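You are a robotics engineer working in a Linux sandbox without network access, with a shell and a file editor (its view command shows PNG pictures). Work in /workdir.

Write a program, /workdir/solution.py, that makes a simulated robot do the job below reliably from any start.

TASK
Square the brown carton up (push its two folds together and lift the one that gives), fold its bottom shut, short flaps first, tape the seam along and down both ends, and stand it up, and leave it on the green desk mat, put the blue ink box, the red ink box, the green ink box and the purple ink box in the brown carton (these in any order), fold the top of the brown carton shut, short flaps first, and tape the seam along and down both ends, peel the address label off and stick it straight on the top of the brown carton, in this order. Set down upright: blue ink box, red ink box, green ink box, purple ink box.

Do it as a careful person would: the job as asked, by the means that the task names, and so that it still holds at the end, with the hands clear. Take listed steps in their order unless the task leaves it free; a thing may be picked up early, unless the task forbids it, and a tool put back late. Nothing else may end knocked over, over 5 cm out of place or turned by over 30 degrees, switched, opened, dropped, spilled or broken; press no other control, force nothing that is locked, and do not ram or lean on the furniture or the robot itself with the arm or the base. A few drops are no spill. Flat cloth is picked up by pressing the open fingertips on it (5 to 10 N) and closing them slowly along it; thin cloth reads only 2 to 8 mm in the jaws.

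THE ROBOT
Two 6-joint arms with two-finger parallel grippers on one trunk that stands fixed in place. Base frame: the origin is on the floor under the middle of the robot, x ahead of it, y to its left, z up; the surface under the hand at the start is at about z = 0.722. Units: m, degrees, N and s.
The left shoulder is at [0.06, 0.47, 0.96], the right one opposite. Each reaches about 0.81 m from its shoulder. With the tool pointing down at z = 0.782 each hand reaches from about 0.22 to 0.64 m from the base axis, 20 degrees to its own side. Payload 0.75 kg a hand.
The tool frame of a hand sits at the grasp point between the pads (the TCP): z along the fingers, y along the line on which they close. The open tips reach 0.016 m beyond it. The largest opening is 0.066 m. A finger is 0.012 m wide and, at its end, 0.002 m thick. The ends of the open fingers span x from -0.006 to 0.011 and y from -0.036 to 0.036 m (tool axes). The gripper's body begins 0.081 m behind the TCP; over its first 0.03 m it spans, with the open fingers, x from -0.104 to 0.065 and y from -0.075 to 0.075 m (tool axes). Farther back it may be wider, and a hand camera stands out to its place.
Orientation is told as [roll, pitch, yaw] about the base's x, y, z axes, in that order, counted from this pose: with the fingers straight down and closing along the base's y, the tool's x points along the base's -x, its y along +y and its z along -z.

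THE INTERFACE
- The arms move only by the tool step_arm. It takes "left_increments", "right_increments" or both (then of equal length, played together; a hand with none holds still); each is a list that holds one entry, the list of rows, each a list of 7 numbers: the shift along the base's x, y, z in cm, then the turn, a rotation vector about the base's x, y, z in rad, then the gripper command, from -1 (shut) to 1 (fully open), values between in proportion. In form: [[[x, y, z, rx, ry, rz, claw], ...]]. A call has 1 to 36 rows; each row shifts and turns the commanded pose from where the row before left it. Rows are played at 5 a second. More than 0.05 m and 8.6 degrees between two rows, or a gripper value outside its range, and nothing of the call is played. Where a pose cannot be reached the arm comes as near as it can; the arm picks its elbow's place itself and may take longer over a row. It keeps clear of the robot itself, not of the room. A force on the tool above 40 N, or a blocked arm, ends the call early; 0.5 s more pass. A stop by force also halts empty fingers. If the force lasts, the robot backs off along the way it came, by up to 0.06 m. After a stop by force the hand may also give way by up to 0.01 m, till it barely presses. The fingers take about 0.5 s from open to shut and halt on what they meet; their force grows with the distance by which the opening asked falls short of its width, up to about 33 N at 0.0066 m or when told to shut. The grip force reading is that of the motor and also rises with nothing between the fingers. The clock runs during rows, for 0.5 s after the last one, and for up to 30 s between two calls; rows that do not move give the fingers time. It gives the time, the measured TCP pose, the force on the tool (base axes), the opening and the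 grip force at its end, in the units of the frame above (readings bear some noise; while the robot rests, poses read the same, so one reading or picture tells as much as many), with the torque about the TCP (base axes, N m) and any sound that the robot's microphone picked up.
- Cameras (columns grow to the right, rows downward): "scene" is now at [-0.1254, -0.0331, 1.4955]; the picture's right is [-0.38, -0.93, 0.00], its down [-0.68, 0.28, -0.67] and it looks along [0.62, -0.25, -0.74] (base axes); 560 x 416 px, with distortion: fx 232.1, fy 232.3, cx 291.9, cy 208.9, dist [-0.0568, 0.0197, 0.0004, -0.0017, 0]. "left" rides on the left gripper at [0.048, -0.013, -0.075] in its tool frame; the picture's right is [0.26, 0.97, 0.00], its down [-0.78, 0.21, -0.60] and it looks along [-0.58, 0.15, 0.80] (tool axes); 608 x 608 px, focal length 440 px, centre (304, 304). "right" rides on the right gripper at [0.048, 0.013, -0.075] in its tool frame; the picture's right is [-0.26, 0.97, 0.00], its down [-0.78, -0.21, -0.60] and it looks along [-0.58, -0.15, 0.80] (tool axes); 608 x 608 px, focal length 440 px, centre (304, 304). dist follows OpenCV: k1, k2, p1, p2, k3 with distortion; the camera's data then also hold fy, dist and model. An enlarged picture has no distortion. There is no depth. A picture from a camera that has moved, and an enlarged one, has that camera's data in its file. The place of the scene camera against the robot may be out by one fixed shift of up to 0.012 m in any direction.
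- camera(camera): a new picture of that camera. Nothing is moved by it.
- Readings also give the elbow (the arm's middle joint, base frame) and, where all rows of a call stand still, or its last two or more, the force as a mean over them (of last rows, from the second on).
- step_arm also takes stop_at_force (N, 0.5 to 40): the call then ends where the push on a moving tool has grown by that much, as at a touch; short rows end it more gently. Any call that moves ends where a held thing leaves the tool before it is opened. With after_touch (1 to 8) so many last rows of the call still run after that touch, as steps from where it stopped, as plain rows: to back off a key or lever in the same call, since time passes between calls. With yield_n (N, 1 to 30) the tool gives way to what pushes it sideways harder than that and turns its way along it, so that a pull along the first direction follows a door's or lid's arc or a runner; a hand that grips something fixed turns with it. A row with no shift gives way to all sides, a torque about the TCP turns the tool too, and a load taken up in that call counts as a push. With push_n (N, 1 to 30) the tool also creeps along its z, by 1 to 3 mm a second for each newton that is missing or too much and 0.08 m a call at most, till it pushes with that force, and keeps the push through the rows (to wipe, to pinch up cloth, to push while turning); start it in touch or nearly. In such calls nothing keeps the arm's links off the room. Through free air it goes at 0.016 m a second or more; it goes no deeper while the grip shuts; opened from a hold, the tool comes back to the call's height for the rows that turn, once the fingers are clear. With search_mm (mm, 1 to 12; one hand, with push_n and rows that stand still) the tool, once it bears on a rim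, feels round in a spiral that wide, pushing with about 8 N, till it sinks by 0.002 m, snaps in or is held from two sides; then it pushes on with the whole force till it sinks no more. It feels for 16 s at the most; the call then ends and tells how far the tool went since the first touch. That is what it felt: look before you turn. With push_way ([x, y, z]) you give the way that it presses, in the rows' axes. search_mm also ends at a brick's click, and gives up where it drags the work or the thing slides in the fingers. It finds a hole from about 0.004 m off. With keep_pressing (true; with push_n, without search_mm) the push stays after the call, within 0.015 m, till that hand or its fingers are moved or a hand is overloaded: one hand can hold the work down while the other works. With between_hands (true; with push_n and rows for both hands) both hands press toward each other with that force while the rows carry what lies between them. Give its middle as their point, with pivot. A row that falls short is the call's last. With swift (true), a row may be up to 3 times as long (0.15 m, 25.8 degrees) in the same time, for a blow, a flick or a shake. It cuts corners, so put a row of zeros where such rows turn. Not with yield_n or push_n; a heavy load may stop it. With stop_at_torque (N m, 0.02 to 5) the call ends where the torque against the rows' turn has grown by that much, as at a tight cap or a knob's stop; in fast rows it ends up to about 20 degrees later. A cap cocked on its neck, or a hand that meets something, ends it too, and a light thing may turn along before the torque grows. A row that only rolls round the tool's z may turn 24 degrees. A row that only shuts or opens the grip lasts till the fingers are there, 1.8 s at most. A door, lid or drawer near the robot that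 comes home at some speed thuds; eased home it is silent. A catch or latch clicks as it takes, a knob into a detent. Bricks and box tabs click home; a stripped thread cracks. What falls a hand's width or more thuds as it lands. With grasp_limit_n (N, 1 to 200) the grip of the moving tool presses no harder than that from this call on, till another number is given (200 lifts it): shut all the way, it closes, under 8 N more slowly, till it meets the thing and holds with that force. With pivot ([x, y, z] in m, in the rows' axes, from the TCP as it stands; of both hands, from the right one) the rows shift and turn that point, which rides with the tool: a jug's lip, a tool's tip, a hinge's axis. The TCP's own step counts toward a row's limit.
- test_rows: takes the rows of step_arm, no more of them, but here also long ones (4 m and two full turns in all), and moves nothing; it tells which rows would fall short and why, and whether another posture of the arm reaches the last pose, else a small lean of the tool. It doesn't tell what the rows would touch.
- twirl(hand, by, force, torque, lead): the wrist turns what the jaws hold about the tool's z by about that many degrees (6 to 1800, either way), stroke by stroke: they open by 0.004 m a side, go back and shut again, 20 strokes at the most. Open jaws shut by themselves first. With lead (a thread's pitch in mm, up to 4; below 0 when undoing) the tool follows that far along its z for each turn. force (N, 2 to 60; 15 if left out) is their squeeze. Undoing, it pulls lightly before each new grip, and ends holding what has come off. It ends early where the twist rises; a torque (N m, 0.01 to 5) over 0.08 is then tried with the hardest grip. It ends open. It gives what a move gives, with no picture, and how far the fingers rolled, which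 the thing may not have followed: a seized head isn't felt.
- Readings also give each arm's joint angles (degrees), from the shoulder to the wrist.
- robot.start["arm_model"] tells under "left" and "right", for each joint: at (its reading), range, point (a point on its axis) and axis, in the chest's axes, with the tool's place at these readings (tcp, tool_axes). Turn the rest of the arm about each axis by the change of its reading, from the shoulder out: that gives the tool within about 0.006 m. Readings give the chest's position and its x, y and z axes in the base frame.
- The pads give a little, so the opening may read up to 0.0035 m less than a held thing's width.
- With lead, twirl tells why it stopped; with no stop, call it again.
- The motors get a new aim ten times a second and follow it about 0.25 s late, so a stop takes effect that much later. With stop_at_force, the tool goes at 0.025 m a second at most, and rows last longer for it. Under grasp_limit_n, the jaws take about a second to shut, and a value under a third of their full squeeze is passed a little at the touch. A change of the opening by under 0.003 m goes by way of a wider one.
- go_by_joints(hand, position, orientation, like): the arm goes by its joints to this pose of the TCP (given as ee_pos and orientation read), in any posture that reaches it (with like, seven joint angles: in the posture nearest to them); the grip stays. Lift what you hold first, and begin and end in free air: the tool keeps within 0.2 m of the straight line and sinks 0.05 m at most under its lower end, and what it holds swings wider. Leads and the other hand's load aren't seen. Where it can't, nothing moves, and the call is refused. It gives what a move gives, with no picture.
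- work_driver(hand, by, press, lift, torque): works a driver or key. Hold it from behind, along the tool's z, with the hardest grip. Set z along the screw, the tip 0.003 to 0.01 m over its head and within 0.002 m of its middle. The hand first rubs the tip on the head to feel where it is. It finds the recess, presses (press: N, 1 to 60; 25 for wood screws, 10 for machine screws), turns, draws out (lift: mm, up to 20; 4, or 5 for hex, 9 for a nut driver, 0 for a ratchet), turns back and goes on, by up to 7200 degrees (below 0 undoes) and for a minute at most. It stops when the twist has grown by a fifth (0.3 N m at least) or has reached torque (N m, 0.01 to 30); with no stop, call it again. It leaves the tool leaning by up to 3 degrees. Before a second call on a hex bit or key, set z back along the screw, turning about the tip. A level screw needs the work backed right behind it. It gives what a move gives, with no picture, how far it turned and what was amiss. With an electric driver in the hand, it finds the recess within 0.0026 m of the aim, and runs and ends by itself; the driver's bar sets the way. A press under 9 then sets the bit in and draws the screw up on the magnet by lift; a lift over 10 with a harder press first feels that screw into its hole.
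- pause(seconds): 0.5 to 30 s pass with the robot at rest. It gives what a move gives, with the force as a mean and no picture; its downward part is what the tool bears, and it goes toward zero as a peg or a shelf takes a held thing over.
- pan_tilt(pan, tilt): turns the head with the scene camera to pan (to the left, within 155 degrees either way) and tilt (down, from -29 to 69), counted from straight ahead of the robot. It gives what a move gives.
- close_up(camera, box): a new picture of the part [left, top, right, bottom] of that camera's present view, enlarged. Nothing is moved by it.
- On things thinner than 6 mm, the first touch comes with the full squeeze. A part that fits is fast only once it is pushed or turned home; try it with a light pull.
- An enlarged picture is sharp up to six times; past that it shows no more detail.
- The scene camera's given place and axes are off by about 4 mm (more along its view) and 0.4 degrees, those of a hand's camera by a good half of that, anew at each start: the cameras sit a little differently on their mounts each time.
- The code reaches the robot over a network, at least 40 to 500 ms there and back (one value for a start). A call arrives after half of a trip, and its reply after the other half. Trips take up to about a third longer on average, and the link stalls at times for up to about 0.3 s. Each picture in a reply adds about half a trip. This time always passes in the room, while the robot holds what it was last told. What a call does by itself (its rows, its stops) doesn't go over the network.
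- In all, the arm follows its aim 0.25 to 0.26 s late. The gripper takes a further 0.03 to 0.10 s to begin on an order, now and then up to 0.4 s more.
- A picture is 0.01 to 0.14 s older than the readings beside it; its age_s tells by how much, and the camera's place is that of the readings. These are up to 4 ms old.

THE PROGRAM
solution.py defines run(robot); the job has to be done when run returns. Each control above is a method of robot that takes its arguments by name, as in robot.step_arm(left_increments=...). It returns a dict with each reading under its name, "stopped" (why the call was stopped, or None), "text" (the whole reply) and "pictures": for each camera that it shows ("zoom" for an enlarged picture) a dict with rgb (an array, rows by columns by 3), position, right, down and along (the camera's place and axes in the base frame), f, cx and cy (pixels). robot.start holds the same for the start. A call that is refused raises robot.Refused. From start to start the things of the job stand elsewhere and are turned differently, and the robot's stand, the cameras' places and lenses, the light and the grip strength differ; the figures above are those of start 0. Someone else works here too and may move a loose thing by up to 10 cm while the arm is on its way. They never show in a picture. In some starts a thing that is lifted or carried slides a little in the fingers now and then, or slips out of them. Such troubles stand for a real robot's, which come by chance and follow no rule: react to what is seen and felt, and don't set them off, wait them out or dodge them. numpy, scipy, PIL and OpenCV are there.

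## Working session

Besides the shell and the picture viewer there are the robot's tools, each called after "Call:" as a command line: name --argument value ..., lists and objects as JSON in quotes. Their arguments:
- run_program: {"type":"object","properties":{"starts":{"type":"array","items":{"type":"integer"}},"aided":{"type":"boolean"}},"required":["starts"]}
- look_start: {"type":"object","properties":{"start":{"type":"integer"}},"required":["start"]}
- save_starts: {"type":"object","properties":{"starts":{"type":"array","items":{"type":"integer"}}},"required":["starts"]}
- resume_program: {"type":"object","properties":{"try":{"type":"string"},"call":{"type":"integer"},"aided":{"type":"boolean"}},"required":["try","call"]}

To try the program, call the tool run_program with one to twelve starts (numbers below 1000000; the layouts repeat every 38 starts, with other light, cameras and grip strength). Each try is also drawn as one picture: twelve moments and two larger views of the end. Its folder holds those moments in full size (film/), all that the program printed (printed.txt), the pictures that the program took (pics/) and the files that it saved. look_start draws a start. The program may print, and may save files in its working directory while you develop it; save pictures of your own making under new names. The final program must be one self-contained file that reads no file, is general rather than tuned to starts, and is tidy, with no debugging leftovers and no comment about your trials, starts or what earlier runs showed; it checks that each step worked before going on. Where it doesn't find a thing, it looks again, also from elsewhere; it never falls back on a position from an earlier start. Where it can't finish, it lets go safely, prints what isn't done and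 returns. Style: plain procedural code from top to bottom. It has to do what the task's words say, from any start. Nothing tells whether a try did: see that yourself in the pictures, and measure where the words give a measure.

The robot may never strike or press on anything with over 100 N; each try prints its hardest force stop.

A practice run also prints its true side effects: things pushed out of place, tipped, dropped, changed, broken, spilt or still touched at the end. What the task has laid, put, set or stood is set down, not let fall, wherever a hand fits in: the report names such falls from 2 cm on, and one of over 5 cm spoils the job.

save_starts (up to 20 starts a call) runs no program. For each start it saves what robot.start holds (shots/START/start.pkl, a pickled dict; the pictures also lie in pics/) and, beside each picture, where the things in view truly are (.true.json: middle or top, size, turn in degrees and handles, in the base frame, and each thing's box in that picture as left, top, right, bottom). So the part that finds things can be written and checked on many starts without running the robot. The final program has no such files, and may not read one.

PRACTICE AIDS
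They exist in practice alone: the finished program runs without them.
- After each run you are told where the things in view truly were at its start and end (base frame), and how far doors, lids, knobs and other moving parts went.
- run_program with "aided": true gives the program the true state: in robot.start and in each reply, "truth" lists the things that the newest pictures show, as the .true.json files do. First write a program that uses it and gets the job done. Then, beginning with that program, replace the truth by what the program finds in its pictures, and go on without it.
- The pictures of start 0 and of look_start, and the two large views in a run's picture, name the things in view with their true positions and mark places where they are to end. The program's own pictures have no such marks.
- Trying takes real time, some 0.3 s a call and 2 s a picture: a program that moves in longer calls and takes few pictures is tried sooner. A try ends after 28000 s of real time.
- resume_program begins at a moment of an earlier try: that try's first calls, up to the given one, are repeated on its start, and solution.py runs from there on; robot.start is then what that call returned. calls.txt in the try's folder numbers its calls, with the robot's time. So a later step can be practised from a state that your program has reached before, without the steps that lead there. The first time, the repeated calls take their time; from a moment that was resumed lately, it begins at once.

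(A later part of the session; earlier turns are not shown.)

```bash
cd /workdir && cat src/40_things.py src/50_inks.py
```

```text
# ---------------------------------------------------------------- fitting shapes to pictures

CORNER_SIGNS = np.array([(x, y, z) for z in (1, -1) for y in (1, -1) for x in (1, -1)])


def corners_of(b):
    return b.centre + (CORNER_SIGNS * b.half) @ b.axes.T


def disc(centre, R, radius):
    return centre + radius * np.array([R @ heading(yaw) for yaw in range(0, 360, 20)])


def draw(view, faces, shape):
    """For each pixel, which face (from 1 on) is seen there. A face is flat, convex and given by its corners."""
    seen, nearness = np.zeros(shape, np.uint8), np.zeros(shape, np.float32)
    for number, corners in enumerate(faces, 1):
        pixels = project(view, corners) - 0.5
        left, top = np.maximum(pixels.min(0).astype(int), 0)
        right, bottom = np.minimum(pixels.max(0).astype(int) + 2, shape[::-1])
        if right <= left or bottom <= top:
            continue
        inside = np.zeros((bottom - top, right - left), np.uint8)
        cv2.fillConvexPoly(inside, cv2.convexHull(np.int32(16 * (pixels - (left, top)))), 1, shift=4)
        plane = np.linalg.solve((corners[:3] - view.p) @ view.R, np.ones(3))
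        near = inside * (plane[0] * (np.arange(left, right) - view.centre[0]) / view.f[0] + plane[2]
                         + plane[1] * (np.arange(top, bottom)[:, None] - view.centre[1]) / view.f[1])
        front = near > nearness[top:bottom, left:right]
        seen[top:bottom, left:right][front] = number
        nearness[top:bottom, left:right][front] = near[front]
    return seen


def descend(cost, values, spread, rounds):
    """The values, about that far from the given ones, at which the cost is least (an evolution strategy)."""
    chance, shape = np.random.default_rng(0), np.eye(len(spread))
    weights = np.log(6.5 / np.arange(1, 7))
    weights /= weights.sum()
    for _ in range(rounds):
        tries = chance.standard_normal((10, len(spread))) @ np.linalg.cholesky(shape).T
        best = np.array(sorted([*tries, *-tries], key=lambda step: cost(values + step * spread))[:6])
        values = values + weights @ best * spread
        shape = 0.7 * shape + 0.3 * (best.T * weights) @ best
    return values


def shape_matcher(view, its, foreign, scale=0.4):
    """A function that tells how well faces cover a thing's pixels, each face evenly lit, and spare the foreign ones."""
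    size = tuple(int(scale * n) for n in its.shape[::-1])
    scale = np.array(size) / its.shape[::-1]
    small = Record(p=view.p, R=view.R, f=view.f * scale, centre=view.centre * scale, dist=None)
    its, foreign, shade = (cv2.resize(image.astype(np.float32), size, interpolation=cv2.INTER_AREA).ravel()
                           for image in (its, foreign, np.log(view.light)))

    def match(faces):
        seen = draw(small, faces, size[::-1]).ravel()
        covered = np.flatnonzero(seen)
        face, hit, lit = seen[covered], its[covered], shade[covered]
        means = np.bincount(face, hit * lit, 1) / (np.bincount(face, hit, 1) + 1e-6)
        uneven = hit @ np.minimum(np.abs(lit - means[face]) / 0.25, 1)
        area, wrong = len(covered) + 1, foreign[covered].sum()
        return Record(cost=wrong - hit.sum() + 0.6 * uneven, area=area, seen=hit.sum() / area,
                      wrong=wrong / area, missed=(its.sum() - hit.sum()) / area)

    return match


def of_kind(view, *kinds):
    return np.isin(view.kind, kinds)


def grown(mask, pixels):
    """The mask grown by so many pixels; shrunk if the number is negative."""
    size = 2 * int(abs(pixels)) + 1
    kernel = cv2.getStructuringElement(cv2.MORPH_ELLIPSE, (size, size))
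    return (cv2.dilate if pixels > 0 else cv2.erode)(mask.astype(np.uint8), kernel) > 0


def solid(view, mask, near, width):
    """The mask without specks, and with gaps up to that width, such as print, filled in."""
    pixels = max(1, round(width / 2 * view.f[0] / dist(view.p, near)))
    return grown(grown(cv2.medianBlur(mask.astype(np.uint8), 3), pixels), -pixels)


def hull(mask):
    """The convex hull of the mask's largest patch."""
    patches = ndimage.label(mask)[0]
    largest = np.argwhere(patches == np.bincount(patches.ravel(), minlength=2)[1:].argmax() + 1)[:, ::-1]
    within = np.zeros(mask.shape, np.uint8)
    return (cv2.fillConvexPoly(within, cv2.convexHull(np.int32(largest)), 1) if len(largest) else within) > 0


def tinted(view, kind):
    """The pixels that have the hue of this kind, also where it is pale."""
    nearest = (view.hue @ (HUES[1:].T / np.linalg.norm(HUES[1:], axis=1))).argmax(2) + 1
    return (nearest == kind) & (np.linalg.norm(view.hue, axis=2) > 0.25) & (view.light > 0.07)


def placed(thing, values):
    """A copy of the thing, shifted by values[:2] and turned about the vertical by values[2]."""
    return Record(**{**vars(thing), "p": thing.p + [values[0], values[1], 0], "R": turn(Z, values[2]) @ thing.R})


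def ground_at(p, radius=0.0):
    """The height of what a thing of that radius stands on."""
    return MAT_Z if (np.abs((p - W.mat) @ turn(Z, W.mat_yaw))[:2] < MAT_SIZE / 2 + radius).all() else TABLE_Z


def at_height(p, z):
    return np.array([p[0], p[1], z])


# ---------------------------------------------------------------- the carton

# Its axes: x along the seam, y toward the wall that lies lowest at first, z from its bottom to its top.
# Sides are numbered from +x on round z, so the even ones bear the short flaps.
INSIDE = np.array([0.20, 0.14, 0.111])
CARD_THICKNESS, FLAP = 0.0037, 0.0695
OUTSIDE = INSIDE + 2 * CARD_THICKNESS
BOTTOM, TOP = 0, 1
SHORT, LONG = (0, 2), (1, 3)
CARTON = ["walls", SHORT, LONG]  # Its parts as obstacles.


def hinge_of(carton, end, side):
    """The middle of a flap's hinge, the way out of its wall and the way that the unbent flap points."""
    slant = 0.14 * heading(-carton.skew)
    middle = 0.07 * Y + [0.1 * X + slant / 2, 0 * X, -0.1 * X + slant / 2, slant][side]
    out = heading(90 * side + (90 - carton.skew) * (side in SHORT))
    up = Z if end == TOP else -Z
    height = INSIDE[2] / 2 - CARD_THICKNESS * (side in SHORT)
    return carton.p + carton.R @ (middle + height * up), carton.R @ out, carton.R @ up


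def panels(carton):
    """The four walls and the eight flaps, as blocks."""
    walls, flaps = [], []
    for side in range(4):
        hinge, out, up = hinge_of(carton, TOP, side)
        along, height = np.cross(up, out), (hinge - carton.p) @ up
        middle, length = hinge - height * up, INSIDE[1 - side % 2]
        walls.append(block(middle + CARD_THICKNESS / 2 * out, np.column_stack([along, up, out]),
                           [length + CARD_THICKNESS, 2 * height + CARD_THICKNESS, CARD_THICKNESS]))
        for way, angle in zip((-up, up), carton.flaps[:, side]):
            points, faces = cos(angle) * way - sin(angle) * out, cos(angle) * out + sin(angle) * way
            flaps.append(block(middle + height * way + FLAP / 2 * points + CARD_THICKNESS / 2 * faces,
                               np.column_stack([along, points, faces]), [length - 0.005, FLAP, CARD_THICKNESS]))
    return walls + flaps


def middle_of(carton):
    return (hinge_of(carton, TOP, 0)[0] + hinge_of(carton, BOTTOM, 2)[0]) / 2


def upper_end(carton):
    return TOP if carton.R[2, 2] > 0 else BOTTOM


def is_lying(carton):
    return abs(carton.R[2, 2]) < 0.5


def resting(carton, p, R):
    """The carton with these axes, standing on the mat at p."""
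    height = OUTSIDE[1] / 2 if abs(R[2, 2]) < 0.5 else OUTSIDE[2] / 2 if R[2, 2] > 0 else INSIDE[2] / 2 + FLAP + 0.0005
    return Record(p=at_height(p, MAT_Z + height), R=R, skew=carton.skew, flaps=carton.flaps.copy())


def know_carton(carton):
    W.carton, parts = carton, panels(carton)
    W.blocks.update({"walls": parts[:4], SHORT: parts[4:6] + parts[8:10], LONG: parts[6:8] + parts[10:]})


def carton_matcher(view):
    rows, columns = np.indices(view.kind.shape) + 0.5
    behind = project(W.backdrop.view, on_plane(view, np.dstack([columns, rows]), view.p + view.R[:, 2], view.R[:, 2]))
    card = grown(grown(view.kind == CARD, -1), 1) & (sample(W.backdrop.brown, behind, False) == 0)
    return shape_matcher(view, card, of_kind(view, WHITE, MAT))


def fit_carton(match, guess, flaps=(), far=False):
    """Fit the carton's place, its skew if it lies, and the angles of these flaps of its upper end."""
    def carton_at(values):
        carton = placed(guess, values)
        carton.skew, carton.flaps = float(np.clip(values[3], 90 - play_in_skew, 90 + play_in_skew)), guess.flaps.copy()
        carton.flaps[upper_end(guess), list(flaps)] = np.clip(values[4:], -100, 100)
        return carton

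    def quality(values):
        return match([corners_of(b) for b in panels(carton_at(values))])

    def cost(values):
        return quality(values).cost + 0.0002 * area * np.abs(values - first)[3:].sum()

    play_in_skew = 1.7 if guess.flaps[BOTTOM, 0] > 70 else 88  # Folded flaps keep the walls square.
    values = first = np.r_[0, 0, 0, guess.skew, guess.flaps[upper_end(guess), list(flaps)]]
    area, places = quality(first).area, np.arange(len(first))
    spread = np.r_[0.008, 0.008, 3, 0 if guess.skew == 2 else 10 if is_lying(guess) else 2, [8] * len(flaps)]
    if far:
        values = descend(cost, values, spread * np.where(places < 3, 5, 1), 12)
    for place in places[4:]:
        values = min([values] + [np.where(places == place, angle, values) for angle in range(-90, 100, 15)], key=cost)
    values = descend(cost, descend(cost, values, spread, 25), spread / 3, 20)
    return carton_at(values), quality(values)


def find_flat_carton(view):
    """Find the flat carton, and note what else is brown in the head's view."""
    kinds, places = from_above(view, view.kind, W.mat + 0.008 * Z, 0.4, 0.004)
    score = 1.0 * (kinds == CARD) - 1.0 * np.isin(kinds, (WHITE, MAT))
    centre, yaw, share = best_rectangle(score, places, (0.34, 0.25), range(-180, 0, 3))
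    if share < 0.5:
        return None
    lying = turn(Z, yaw) @ turn(X, -90)
    carton = resting(Record(skew=2.0, flaps=np.zeros((2, 4))), centre - 0.07 * lying[:, 0], lying)
    covered = grown(draw(view, [corners_of(b) for b in panels(carton)], view.kind.shape), 5)
    W.backdrop = Record(view=view, brown=(grown((view.kind == CARD) & ~covered, 2) & ~covered).astype(np.uint8))
    return carton


# ---------------------------------------------------------------- the other things

INKS = {"blue": BLUE, "red": RED, "green": GREEN, "purple": PURPLE}
INK = np.array([0.042, 0.042, 0.062])
INK_CAP = 0.0185
LABEL = np.array([0.085, 0.055, 0.0])
LABEL_Z = 0.795
# The tape gun's axes: x from its handle to its roll, z along the roll's axle.
HANDLE = block([-0.088, -0.0165, 0], np.eye(3), [0.126, 0.021, 0.030])
ROLL, ROLLER = np.array([0.038, 0.01, 0]), np.array([0.139, -0.0505, 0])


def on_thing(thing, b):
    return block(thing.p + thing.R @ b.centre, thing.R @ b.axes, 2 * b.half)


def ink_faces(ink):
    """The coloured cap of an ink box."""
    c = corners_of(on_thing(ink, block((INK[2] - INK_CAP) / 2 * Z, np.eye(3), [*INK[:2], INK_CAP])))
    return [c[[0, 1, 2, 3]], c[[0, 1, 4, 5]], c[[2, 3, 6, 7]], c[[0, 2, 4, 6]], c[[1, 3, 5, 7]]]


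def gun_faces(gun):
    """The red parts of the tape gun."""
    return [disc(gun.p + gun.R @ (ROLL + 0.026 * Z), gun.R, 0.037), corners_of(on_thing(gun, HANDLE))]


def fit_thing(match, faces_of, guesses, step):
    """The best fit on a level surface from any of these guesses, and its quality."""
    fits = [placed(guess, descend(lambda v: match(faces_of(placed(guess, v))).cost, np.zeros(3), [step, step, 10], 20))
            for guess in guesses]
    best = min(fits, key=lambda thing: match(faces_of(thing)).cost)
    return best, match(faces_of(best))


def find_gun(view, near, radius):
    kinds, places = from_above(view, view.kind, at_height(near, TABLE_Z + 0.054), radius, 0.003)
    ring = np.hypot(*np.mgrid[-18:19, -18:19]) * 0.003
    score = sum(cv2.filter2D((kinds == kind).astype(np.float32), -1, area / area.sum())
                for kind, area in ((RED, ring < 0.036), (TAPE, (ring > 0.039) & (ring < 0.053))))
    if score.max() < 1.2:
        return None
    hub = at_height(places.reshape(-1, 3)[score.argmax()], TABLE_Z + 0.029)
    match = shape_matcher(view, view.kind == RED, ~of_kind(view, RED, DARK), 0.6)
    guesses = [Record(p=hub - turn(Z, yaw) @ ROLL, R=turn(Z, yaw)) for yaw in range(0, 360, 5)]
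    gun, quality = fit_thing(match, gun_faces, [min(guesses, key=lambda g: match(gun_faces(g)).cost)], 0.006)
    return gun if quality.seen > 0.7 else None


def find_ink(view, name, near, radius):
    """The upright ink box of that colour whose middle is within radius of near and at its height."""
    its = ndimage.binary_fill_holes(solid(view, tinted(view, INKS[name]), near, 0.003))
    if name == "red":
        its &= ~grown(draw(view, gun_faces(W.gun), its.shape), 6)
    tops, places = from_above(view, its.astype(np.float32), near + INK[2] / 2 * Z, radius, 0.003)
    centre, _, share = best_rectangle(tops, places, INK, [0])
    if share < 0.3:
        return None
    if dist(view.p, centre) / view.f[0] > 0.0016:  # Too coarse a picture to measure in.
        return find_ink(look(centre, 0.1), name, centre - INK[2] / 2 * Z, 0.05)
    pixels = 0.001 * view.f[0] / dist(view.p, centre)
    its = hull(grown(grown(its, -pixels), pixels) & (draw(view, [disc(centre, view.R, 0.045)], its.shape) > 0))
    match = shape_matcher(view, its, ~its * np.where(view.light < 0.25, 0.3, 1), min(1.0, 1.2 / pixels))
    guesses = [Record(p=centre - INK[2] / 2 * Z, R=turn(Z, yaw)) for yaw in (0, 30, 60)]
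    ink, quality = fit_thing(match, ink_faces, guesses, 0.004)
    return ink if quality.seen > 0.7 and quality.wrong < 0.15 and quality.missed < 0.25 else None


def find_label(view, near, radius):
    """The label on its feeder; its x axis points into the feeder."""
    paper = solid(view, (view.kind == WHITE) & (view.light > 0.7), near, 0.016)
    papers, places = from_above(view, paper.astype(np.float32), at_height(near, LABEL_Z), radius, 0.003)
    darks = from_above(view, (view.kind == DARK).astype(np.float32), at_height(near, LABEL_Z), radius, 0.003)[0]
    beside = np.minimum(*(np.roll(cv2.blur(darks, (7, 17)), way, axis=1) for way in (-14, 14)))
    score = cv2.blur(papers, (15, 25)) * beside
    if score.max() < 0.4:
        return None
    guess = Record(p=places.reshape(-1, 3)[score.argmax()], R=np.eye(3))
    body = draw(view, [corners_of(block(guess.p + [0.04, 0, -0.04], np.eye(3), [0.15, 0.15, 0.08]))], paper.shape)
    within = hull((body > 0) & (view.kind == DARK) & (view.light < 0.42))
    label, quality = fit_thing(shape_matcher(view, paper & within, ~paper, 1.0), label_faces, [guess], 0.006)
    return label if quality.seen > 0.8 else None


def label_faces(label):
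    return [label.p + rectangle(LABEL) @ label.R.T]


def know_gun(gun):
    parts = [HANDLE, block(ROLL, np.eye(3), [0.1, 0.1, 0.058]), block([0.115, -0.03, 0], np.eye(3), [0.08, 0.07, 0.058])]
    W.gun, W.blocks["gun"] = gun, [on_thing(gun, part) for part in parts]


def know_ink(name, ink):
    W.inks[name], W.blocks[name] = ink, [block(ink.p, ink.R, INK)]


def know_label(label):
    parts = [block([0.04, 0, -0.0375], np.eye(3), [0.118, 0.12, 0.075]), block(np.zeros(3), np.eye(3), LABEL)]
    W.label, W.blocks["feeder"], W.blocks["label"] = label, *([on_thing(label, part)] for part in parts)


def find_desk_edges(view):
    """How far the desk is seen to go toward the robot (x) and to the left (y)."""
    light, places = from_above(view, np.minimum(view.light, 0.95), at_height(W.mat, TABLE_Z), 0.55, 0.004, True)
    xs, ys = places[:, 0, 0], places[0, :, 1]
    across = np.percentile(light[(xs > W.mat[0] - 0.12) & (xs < W.mat[0] + 0.35)], 93, axis=0)
    along = np.percentile(light[:, abs(ys - W.mat[1]) < 0.4], 85, axis=1)
    drop, rise = np.roll(across, 2) - np.roll(across, -2), np.roll(along, -2) - np.roll(along, 2)
    return (xs[(rise * (abs(xs - W.mat[0] + 0.2) < 0.1)).argmax()],
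            ys[(drop * (abs(ys - W.mat[1] - 0.35) < 0.15)).argmax()])
# ---------------------------------------------------------------- the ink boxes

INK_GRIP = INK[2] / 2 - 0.0155  # The fingertips hold a box this far above its middle.
INK_LEANS = (0, 15, -15, 30, -30, 42)


def ink_grips(hand, leans):
    """Ways to hold an ink box: the quarter turns from its x axis, the lean and the opening."""
    return {hand: [(quarters, lean, gap) for gap in (OPEN, 0.055) for lean in leans for quarters in range(4)]}


def path_to_ink(name):
    def path_of(hand, quarters, lean, gap):
        ink = W.inks[name]
        R, p = leaning(yaw_of(ink.R[:, 0]) + 90 * quarters, lean), ink.p + INK_GRIP * Z
        return [pose(p + 0.07 * Z, R, gap), pose(p + 0.03 * Z, R), pose(p)]

    return path_of


def can_take_ink(hand, name, leans=INK_LEANS, later=()):
    """The room that the hand has to take the ink box, also when some blocks come later."""
    W.blocks["later"] = list(later)
    ways = choose(path_to_ink(name), ink_grips(hand, leans), [name], move_inks=False)
    del W.blocks["later"]
    return ways[hand].room if ways else 0.0


def could_take_ink(hand, name, leans, later, place, yaw):
    """The room that the hand would have to take the ink box if it stood there."""
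    load, W.arm[hand].load = W.arm[hand].load, None
    know_ink(name, Record(p=place, R=turn(Z, yaw)))
    room = can_take_ink(hand, name, leans, later)
    W.arm[hand].load = load
    del W.inks[name], W.blocks[name]
    return room


def holds_ink(hand):
    return 0.036 < jaw_gap(hand) < 0.05


def take_ink(hand, name, leans=INK_LEANS):
    for _ in range(3):
        above, near, down = get_ready("take the %s ink box" % name, path_to_ink(name), ink_grips(hand, leans),
                                      lambda: see_ink(name, W.inks[name].p, hand=hand), [name], move_inks=False)[hand]
        move(hand, near)
        settle(hand)
        if move(hand, down, speed=0.05):
            set_jaws(hand, 0.0, grasp_limit_n=20)
            if holds_ink(hand):
                p, R = where(hand)
                ink = W.inks.pop(name)
                centre = (ink.p - p) @ R * [1, 0, 1]
                balls = np.column_stack([centre + 0.0125 * CORNER_SIGNS @ ink.R.T @ R, np.full(8, 0.011)])
                W.arm[hand].load = Record(name=name, mass=0.08, centre=centre, balls=balls, contact=centre)
                del W.blocks[name]
                return shift(hand, 0.07 * Z)
            set_jaws(hand, above.gap)
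        move(hand, above)
    raise Stuck("the %s ink box cannot be gripped" % name)


def set_ink_down(hand, places):
    """Stand the held ink box at one of these places: its middle, the tool's yaw and the height to come down from."""
    arm = W.arm[hand]
    name, held, centre = arm.load.name, turn(Z, 90 - yaw_of(arm.R[:, 1])) @ arm.R, arm.load.centre

    def path_of(hand, place, yaw, height):
        R = turn(Z, yaw) @ held
        p = place - R @ centre
        return [pose(p + height * Z, R, INK[0]), pose(p + 0.02 * Z), pose(p, gap=0.049)]

    ways = None
    for first in range(0, len(places), 24):
        more = choose(path_of, {hand: places[first:first + 24]}, W.packed, move_inks=False)
        if more and (ways is None or more[hand].room > ways[hand].room):
            ways = more
        if ways and ways[hand].room > 0.6:
            break
    if ways is None:
        raise Stuck("there is no room to set the %s ink box down" % name)
    place, yaw, _ = ways[hand].choice
    above, near, down = path_of(hand, *ways[hand].choice)
    if not (holds_ink(hand) and go_to_start(ways)):
        raise Stuck("the %s ink box is not carried over" % name)
    settle(hand)
    if move(hand, near, speed=0.06):
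        settle(hand)
        move(hand, pose(down.p - 0.001 * Z), speed=0.02, rest=1)
    arm.load = None
    know_ink(name, Record(p=place, R=turn(Z, yaw)))
    set_jaws(hand, down.gap, grasp_limit_n=200)
    move(hand, pose(at_height(arm.p, max(arm.p[2], above.p[2]))), speed=0.06)


def free_places(room):
    """Places on the desk for the middle of an ink box, with that much room round it."""
    places = [np.array([x, y, 0]) for x in np.arange(max(W.desk_front + 0.035, 0.26), W.mat[0] + 0.12, 0.011)
              for y in np.arange(W.desk_left - 0.035, W.mat[1] - 0.2, -0.015)]
    places = [at_height(p, ground_at(p) + INK[2] / 2) for p in places]
    return [p for p in places if gap_to_blocks(np.array([[*p, 0], [*(p + 0.04 * Z), 0]]), obstacles("desk")) > room]


def bring_ink(name, taker, leans=INK_LEANS, later=()):
    """Move an ink box, with either hand, until the taker can take it with one of these leans."""
    def unhandy(p):
        beyond = {hand: max(dist(p[:2], SHOULDER[hand][:2]) - 0.54, 0) for hand in HANDS}
        room = gap_to_blocks(np.array([[*p, 0], [*(p + 0.11 * Z), 0.02]]), obstacles("desk") + list(later) * (giver == taker))
        return 2 * beyond[taker] + 0.3 * beyond[giver] + 5 * max(beyond[giver] - far, 0) - min(room, 0.1)

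    for _ in range(4):
        if can_take_ink(taker, name, leans, later) > 0.3:
            return
        giver = taker if can_take_ink(taker, name) > 0.3 else other(taker)
        take_ink(giver, name, (30, -30, 15, -15, 42, 0))
        far = 0.03 + 0.2 * np.linalg.norm(W.arm[giver].R[:2, 2])
        spots = [(p, yaw) for p in sorted(free_places(0.04), key=unhandy)[:60:2] for yaw in (0, 30, 60)]
        for wanted in ((leans, later), (INK_LEANS, ())):
            good = list(islice((spot for spot in spots if could_take_ink(taker, name, *wanted, *spot) > 0.7), 12))
            if good:
                break
        set_ink_down(giver, [(p, yaw + 90 * i, 0.085) for p, yaw in good + spots for i in range(4)])
        see_ink(name, W.inks[name].p, hand=giver)


def put_aside(name, keep_clear):
    """Move an ink box away from these balls, after those that hem it in; False if there is no better place."""
    def room_at(p):
        return gap_between(np.array([[*p, 0.03]]), keep_clear)

    def better_places():
        return sorted(free_places(0.03), key=lambda p: 0.05 * p[0] - p[1] - 3 * min(room_at(p), 0.01))

    room = room_at(W.inks[name].p)
    if not any(room_at(p) > room + 0.02 for p in better_places()[:20]):
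        return False
    apart = {n: dist(W.inks[n].p, W.inks[name].p) for n in W.inks if n not in W.packed}
    near = [n for n in sorted(apart, key=apart.get) if apart[n] < 0.13]
    while name in near:
        first = next((n for hand in HANDS for n in near if can_take_ink(hand, n) > 0.3), name)
        near.remove(first)
        bring_ink(first, "left")
        take_ink("left", first)
        set_ink_down("left", [(p, yaw, 0.085) for p in better_places() for yaw in (0, 180, -20, 160, -45, 135, -90, 90)])
        see_ink(first, W.inks[first].p, hand="left")
    return room_at(W.inks[name].p) > room + 0.008


def make_room(balls, margin, except_for=()):
    """Put aside the ink boxes that are within margin of these balls; tells whether any was moved."""
    loose, balls = [name for name in INKS if name in W.inks and name not in (*W.packed, *except_for)], balls + [0, 0, 0, margin]
    return any([gap_to_blocks(balls, W.blocks[name]) < 0 and put_aside(name, balls) for name in loose])


def footprint(*cartons):
    """Points, at the height of the ink boxes, that lie under these cartons."""
    shares = np.array(grid(np.linspace(-1, 1, 7), np.linspace(-1, 1, 3), (0,), 0))[:, :3]
    points = np.vstack([b.centre + (shares * b.half) @ b.axes.T for carton in cartons for b in panels(carton)])
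    return np.column_stack([points[:, :2], np.full(len(points), MAT_Z + 0.03), np.zeros(len(points))])
```

```bash
cd /workdir && cat src/60_carton.py src/65_flaps.py
```

```text
# ---------------------------------------------------------------- squaring and turning the carton

def best_pushes(goal):
    """Straight pushes on the flat carton's rim (place, way, length), those first that bring it nearest to goal."""
    middle, aim = (c.p + 0.07 * c.R[:, 0] for c in (W.carton, goal))
    yaw = yaw_of(W.carton.R[:, 0])
    rim, along = (points @ turn(Z, yaw).T for points in outline(rectangle([0.345, 0.25]), 0.03))
    fixed, pushes = obstacles("desk", *CARTON), []
    room_now = gap_to_blocks(np.column_stack([at_height(middle, 0.74) + rim, np.zeros(len(rim))]), fixed)
    for point, way, slant in [(*place, slant) for place in zip(rim, along) for slant in (-30, -15, 0, 15, 30)]:
        way, centre, spin = turn(Z, 90 + slant) @ way, at_height(middle, 0.74), 0.0
        for length in np.arange(0.015, 0.1, 0.015):
            lever = turn(Z, spin) @ point
            turned = 0.015 * np.cross(lever, way)[2] / (0.13 ** 2 + lever @ lever)
            centre, spin = centre + 0.015 * way - turned * np.cross(Z, lever), spin + np.degrees(turned)
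            points = np.column_stack([centre + rim @ turn(Z, spin).T, np.zeros(len(rim))])
            if abs(slant - spin) > 35 or gap_to_blocks(points, fixed) < min(0.02, room_now):
                break
            off = np.hypot(dist(centre[:2], aim[:2]), 0.0028 * wrap(yaw + spin - yaw_of(goal.R[:, 0])))
            pushes.append((off, at_height(middle + point, MAT_Z), way, length))
    now = np.hypot(dist(middle[:2], aim[:2]), 0.0028 * wrap(yaw - yaw_of(goal.R[:, 0])))
    return [push[1:] for push in sorted(pushes, key=lambda push: push[0]) if push[0] < now - 0.003]


def push_flat_carton(goal):
    """Slide the flat carton toward that place with a fingertip; False if no hand can."""
    def path_of(hand, point, way, length, lean, swing):
        R, start = leaning(yaw_of(way) + swing, lean), point - 0.018 * way
        return [pose(start + 0.07 * Z, R, 0.0), pose(start + 0.012 * Z), pose(point + (length - 0.005) * way + 0.003 * Z)]

    stances = ((0, 0), (0, 180), (20, 0), (25, 70), (25, -70), (38, 90), (38, -90))
    choices = [(*push, *stance) for push in best_pushes(goal)[:80] for stance in stances]
    options = [choose(path_of, {hand: choices}, ["desk", *CARTON], move_inks=False) for hand in HANDS]
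    if not any(options):
        return False
    ways = max(filter(None, options), key=lambda ways: max(way.score for way in ways.values()))
    (hand, way), = ways.items()
    above, down, end = path_of(hand, *way.choice)
    before = W.carton
    go_to_start(ways)
    see_carton()
    if dist(W.carton.p, before.p) < 0.008 and move(hand, down):
        move(hand, pose(end.p + feel_ground(hand)[hand] * Z), speed=0.05)
        shift(hand, 0.07 * Z - 0.015 * way.choice[1])
        see_carton()
    return True


def right_fold(skew):
    along = W.carton.R[:, 0]
    return at_height(W.carton.p, MAT_Z + 0.002) + 0.102 * along + 0.14 * (cos(skew) * along + sin(skew) * Z)


def path_to_folds(hand, lean, roll, swing):
    """The right jaws stand a little open: the lower fingertip pushes the fold, the upper one holds it down later."""
    out = W.carton.R[:, 0] * (1 if hand == "right" else -1)
    R, gap = leaning(yaw_of(-out) + swing, lean, roll), 0.013 / sin(lean) * (hand == "right")
    tips = [right_fold(skew) for skew in range(2, 136, 19)] if gap else [at_height(W.carton.p, MAT_Z) + 0.102 * out]
    beside = at_height(tips[0], MAT_Z) + 0.018 * out
    beside += 0.012 * out * (ground_at(beside, 0.006) != ground_at(beside, -0.006))
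    return [pose(tip - to_lower_tip(R, gap), R, gap) for tip in (beside + 0.07 * Z, beside + 0.01 * Z, *tips)]


SQUEEZES = {"left": [(lean, roll, swing) for lean, swing in ((45, 0), (41, 0), (49, 0), (49, 12)) for roll in (-90, 90)],
            "right": [(lean, roll, swing) for swing in (0, -15, -28) for lean in (30, 25, 36) for roll in (90, -90)]}


def squeeze_open(higher):
    """Push the flat carton's two folds together, lift the right one and bend the walls past square."""
    def squeeze(skew, push):
        way = unit(right_fold(skew) - stop)
        left.push, right.push = push * (way @ along) * along - 2 * Z, -1.15 * push * way
        went = move_both({"left": [pose(stop)], "right": [pose(right_fold(skew) + to_tool + trim * Z)]}, 0.04, rest=2 * (skew < 10))
        debug("arc", False)
        return went

    paths = get_ready("square the carton", path_to_folds, SQUEEZES, see_carton, ["desk"], CARTON)
    left, right, along = W.arm["left"], W.arm["right"], W.carton.R[:, 0]
    move_both({hand: paths[hand][:2] for hand in HANDS})
    high, trim = feel_ground(*HANDS), higher - 0.001
    stop, to_tool = paths["left"][2].p + high["left"] * Z, high["right"] * Z - to_lower_tip(right.R, right.gap)
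    for _ in range(4):  # The fold only gives if it is pushed just between its two layers.
        relax(*HANDS)
        move_both({"left": [pose(stop - 0.008 * along)],
                   "right": [pose(right_fold(2) + to_tool + trim * Z + 0.01 * along)]}, 0.03, rest=1)
        squeeze(2, 1)
        squeeze(2, 8)
        error = (where("right")[0] - to_tool - right_fold(2))[2] - higher
        if abs(error) < 0.0008:
            break
        trim -= 0.8 * error
    gave = all(squeeze(*step) for step in ((2, 13), (5, 17), (12, 18), (20, 18), (28, 16), (38, 12)))
    if not gave or dist(where("left")[0], where("right")[0] - to_tool) > 0.333:
        squeeze(20, 6)
        squeeze(3, 6)
        relax(*HANDS)
        move_both({hand: paths[hand][1::-1] for hand in HANDS}, 0.05)
        return
    for step in ((55, 7), (75, 5), (90, 4)):
        squeeze(*step)
    to_tool = at_height(to_tool, high["right"] - 0.005)
    for skew in (90, 100, 110, 120, 130, 120, 105, 95):
        right.push = -6 * sin(skew) ** 3 * Z - 2 * sin(skew) ** 4 * along
        move("right", pose(right_fold(skew) + to_tool), speed=0.05)
        debug("over", False)
        if skew == 90:
            relax("left")
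            move("left", pose(stop - 0.03 * along + 0.03 * Z), pose(stop - 0.12 * along + 0.16 * Z))
        if skew == 130:
            wait(8)
    relax("right")
    move("right", pose(right_fold(85) + to_tool + 0.005 * Z), pose(right_fold(65) + to_tool + 0.04 * Z), speed=0.03)


def square_up():
    lying = turn(Z, -92) @ turn(X, -90)
    goal = resting(W.carton, [max(min(0.4, W.mat[0] - 0.04), W.desk_front + 0.11), max(-0.168, W.mat[1] + 0.06)], lying)
    for higher in (0, -0.0013, 0.0013, 0, -0.0026, 0.0026):
        make_room(footprint(W.carton), 0.025)
        make_room(np.array([[*W.spot, 0.17]]), 0.0)
        for _ in range(10):
            ways = choose(path_to_folds, SQUEEZES, ["desk"], CARTON)
            if ways and min(way.room for way in ways.values()) > 0.46 and W.carton.p[0] < 0.49:
                break
            make_room(footprint(goal, resting(goal, (goal.p + W.carton.p) / 2, W.carton.R)), 0.05)
            if not push_flat_carton(goal):
                break
        squeeze_open(higher)
        see_carton(others=[Record(**{**vars(W.carton), "skew": 80.0})])
        if W.carton.skew > 30:
            return
    raise Stuck("the carton does not open")


def seam_of(carton):
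    """The way along the carton's seam from its left end to its right one."""
    return carton.R[:, 0] * np.sign(carton.R[:, 0] @ heading(-60))


def carry(place, yaw, tumble=0):
    """Clamp the carton between both hands and set it down there, its seam along yaw, its near side rolled up by tumble."""
    def turning(share):
        seam = seam_of(W.carton)
        return turn(Z, share * wrap(yaw - yaw_of(seam))) @ turn(-seam, share * tumble)

    def path_of(hand, lean, side, offset):
        carton, seam = W.carton, seam_of(W.carton)
        end = seam if hand == "right" else -seam
        middle = middle_of(carton)
        out = turn(-seam, side - tumble / 2) @ Z
        R, reach = frame(-sin(lean) * end - cos(lean) * out, x=-out), (OUTSIDE[0] / 2 + 0.001) * end + offset * out
        last = resting(carton, place, turning(1) @ carton.R).p
        top = MAT_Z + 0.175 if tumble else middle[2] + (0.002 if W.packed else 0.02)
        stations = [(at_height(middle + t * (last - middle), top), turning(t)) for t in np.linspace(0, 1, 7)]
        return ([pose(middle + reach + 0.028 * end + 0.03 * out, R, OPEN), pose(middle + reach + 0.02 * end, R),
                 pose(middle + reach)]
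                + [pose(p + spin @ reach, spin @ R) for p, spin in stations + [(last, turning(1))]]
                + [pose(last + turning(1) @ (reach + 0.025 * end))])

    goal = resting(W.carton, place, turning(1) @ W.carton.R)
    goal.skew = 90.0
    make_room(footprint(goal, resting(goal, (place + W.carton.p) / 2, turning(0.5) @ W.carton.R)), 0.05)
    sides = (0, -10, 10, -20, -30) if tumble else (0, -20, 20, -40, -55)
    choices = [(lean, side, offset) for side in sides for lean in (56, 49, 63, 70) for offset in (0.012, 0.024)]
    paths = get_ready("turn the carton", path_of, dict.fromkeys(HANDS, choices), see_carton, ignore=CARTON)
    goal = resting(goal, place, turning(1) @ W.carton.R)
    move_both({hand: paths[hand][1:2] for hand in HANDS})
    settle(*HANDS)
    move_both({hand: paths[hand][2:3] for hand in HANDS}, speed=0.04)
    for i, share in enumerate([0, *np.linspace(0, 1, 7), 1], 2):
        squeeze = 8 * turning(share) @ seam_of(W.carton)
        W.arm["left"].push, W.arm["right"].push = squeeze, -squeeze
        move_both({hand: paths[hand][i:i + 1] for hand in HANDS}, speed=0.05, rest=3 * (i == 2))
        if i in (2, 6, 9, 10): debug("carry")
    relax(*HANDS)
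    move_both({hand: paths[hand][-1:] for hand in HANDS}, speed=0.03)
    know_carton(goal)
    see_carton(others=[resting(goal, place, goal.R @ turn(X, way)) for way in (-90, 90) if tumble])


def stand_carton(end_up, place):
    """Roll the carton over, a quarter turn at a time, until that end is up."""
    for _ in range(5):
        if not is_lying(W.carton) and upper_end(W.carton) == end_up:
            return
        if not -102 < yaw_of(seam_of(W.carton)) < -68:
            carry(W.spot, ROLLING_YAW)
        points = W.carton.R[:, 2] * (1 if end_up == TOP else -1)
        carry(place, ROLLING_YAW, -90 if points[0] > 0.3 else 90)
    raise Stuck("the carton does not stand")
# ---------------------------------------------------------------- the flaps

def flap_angles(sides):
    return W.carton.flaps[upper_end(W.carton), list(sides)]


def side_of(hand, sides):
    """Which of two opposite sides is that hand's."""
    return sorted(sides, key=lambda side: hinge_of(W.carton, TOP, side)[0][1])[hand == "left"]


def bend_flaps(sides, goals, look_again):
    """With a fingertip, bend each hand's flap to its angle (outward if negative); gives the ways back."""
    def on_flap(hand, angle, lean, swing, roll):
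        hinge, out, up = hinge_of(W.carton, upper_end(W.carton), side[hand])
        along, depth = np.cross(out, up), 0.0275 if goals[hand] > 100 else 0.02 if way > 0 else 0.0145
        lean = min(lean, np.interp(angle, [0, 90, 135, 165], [50, 42, 20, 12]))
        touch = turn(along, way * max(way * angle, 24 - way * lean))  # At first the finger's slope meets the flap's edge.
        p = hinge + FLAP * turn(along, angle) @ up + touch @ ((CARD_THICKNESS / 2 + 0.0037 * way) * out - depth * up)
        return pose(p, frame(sin(swing) * along - cos(swing) * turn(along, -lean) @ up, y=roll * out), 0.0)

    def angles_of(hand):
        count = int(np.abs(list(goals.values()) - flap_angles(side.values())).mean() / 9) + 2
        return np.linspace(flap_angles([side[hand]])[0], goals[hand], count)

    def path_of(hand, *choice):
        angles = angles_of(hand)
        path = [on_flap(hand, angle, *choice) for angle in (angles[0] - 18 * way, *angles)]
        beside = path[0].p + 0.02 * (angles[0] * way < -20) * hinge_of(W.carton, TOP, side[hand])[1]
        return [pose(beside + 0.06 * Z, path[0].R, 0.0), pose(beside, path[0].R)] + path[1:]

    side, way = {hand: side_of(hand, sides) for hand in goals}, np.sign(max(goals.values()))
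    leans = (50, 35, 22, 12) if way > 0 else (0, -15, 15)
    choices = [(lean, swing, roll) for lean in leans for swing in (0, 20, -20, 35, -35, 48, -48) for roll in (1, -1)]
    paths = get_ready("bend the flaps", path_of, dict.fromkeys(goals, choices), look_again, ["walls", SHORT], [sides])
    move_both({hand: path[:1] for hand, path in paths.items()})
    settle(*paths)
    move_both({hand: path[1:3] for hand, path in paths.items()}, speed=0.06)
    for i in range(3, min(map(len, paths.values()))):
        for hand in paths:
            _, out, up = hinge_of(W.carton, upper_end(W.carton), side[hand])
            W.arm[hand].push = turn(np.cross(out, up), np.diff(angles_of(hand))[0]) @ W.arm[hand].push
        went = move_both({hand: path[i:i + 1] for hand, path in paths.items()}, speed=0.04)
        if i % 2 == 0: debug("flaps", False)
        if not went or max(dist(where(hand)[0], path[i].p) for hand, path in paths.items()) > 0.035:
            debug("flaps")
            relax(*paths)
            move_both({hand: path[i - 2::-1] for hand, path in paths.items()}, speed=0.06)
            raise Stuck("the flaps do not give")
        for hand in paths:
            lean_in(hand, 14 if sides == LONG else 8)
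    move_both({hand: [pose()] for hand in paths})
    debug("flaps")
    ways_back = {hand: [aim for aim, angle in zip(path[2:], angles_of(hand)) if angle / goals[hand] > 0.42][::-1]
                 for hand, path in paths.items()}
    W.carton.flaps[upper_end(W.carton), list(side.values())] = 0.58 * np.array(list(goals.values()))
    know_carton(W.carton)
    return ways_back


def release_flaps(sides, ways_back):
    """Give the creases time to set, then follow the flaps as they spring back."""
    wait(15)
    relax(*HANDS)
    move_both(ways_back, speed=0.05)
    outward = 0.02 * np.sign(flap_angles(sides)[0])
    move_both({hand: [away(hand, outward * hinge_of(W.carton, TOP, side_of(hand, sides))[1] + 0.08 * Z)] for hand in HANDS})
    if sides == SHORT:
        park("left")
    see_carton(sides)


def fold_flaps(sides, left, right, enough):
    """Bend two opposite flaps to these angles, until both stay at that angle at least."""
    for _ in range(4):
        if (flap_angles(sides) / enough).min() >= 1:
            return
        release_flaps(sides, bend_flaps(sides, {"left": left, "right": right}, see_carton))
    raise Stuck("the carton's flaps spring back")


def pin_short_flap():
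    """Lay the left fingers on the left short flap and on its hinge, which holds both the flap and the carton down."""
    def path_of(hand, lean, roll):
        seam = seam_of(W.carton)
        R, p = leaning(yaw_of(seam) - 20, lean, roll), on_seam(0.188, 0.0003 * (lean - 62)) + 0.018 * np.cross(Z, seam)
        return [pose(p + 0.06 * Z, R, 0.0), pose(p + 0.025 * Z), pose(p)]

    choices = [(lean, roll) for roll in (0, 180) for lean in (62, 56, 50, 44)]
    _, near, down = get_ready("hold the flap", path_of, {"left": choices}, see_carton, ["walls"], [SHORT])["left"]
    move("left", near)
    settle("left")
    move("left", down, speed=0.04)
    W.arm["left"].push = -28 * Z
    move("left", down, rest=2)
    debug("flaps")


def fold_flaps_in_turn():
    """Fold the long flaps one after the other: the ink boxes keep the left short flap from being bent until it stays."""
    pin_short_flap()
    ways_back = bend_flaps(LONG, {"right": 90}, lambda: None)
    W.arm["right"].push = -28 * Z
    move("right", pose(), rest=1)
    ease_off("left")
    ways_back.update(bend_flaps(LONG, {"left": 90}, lambda: None))
    release_flaps(LONG, ways_back)
```

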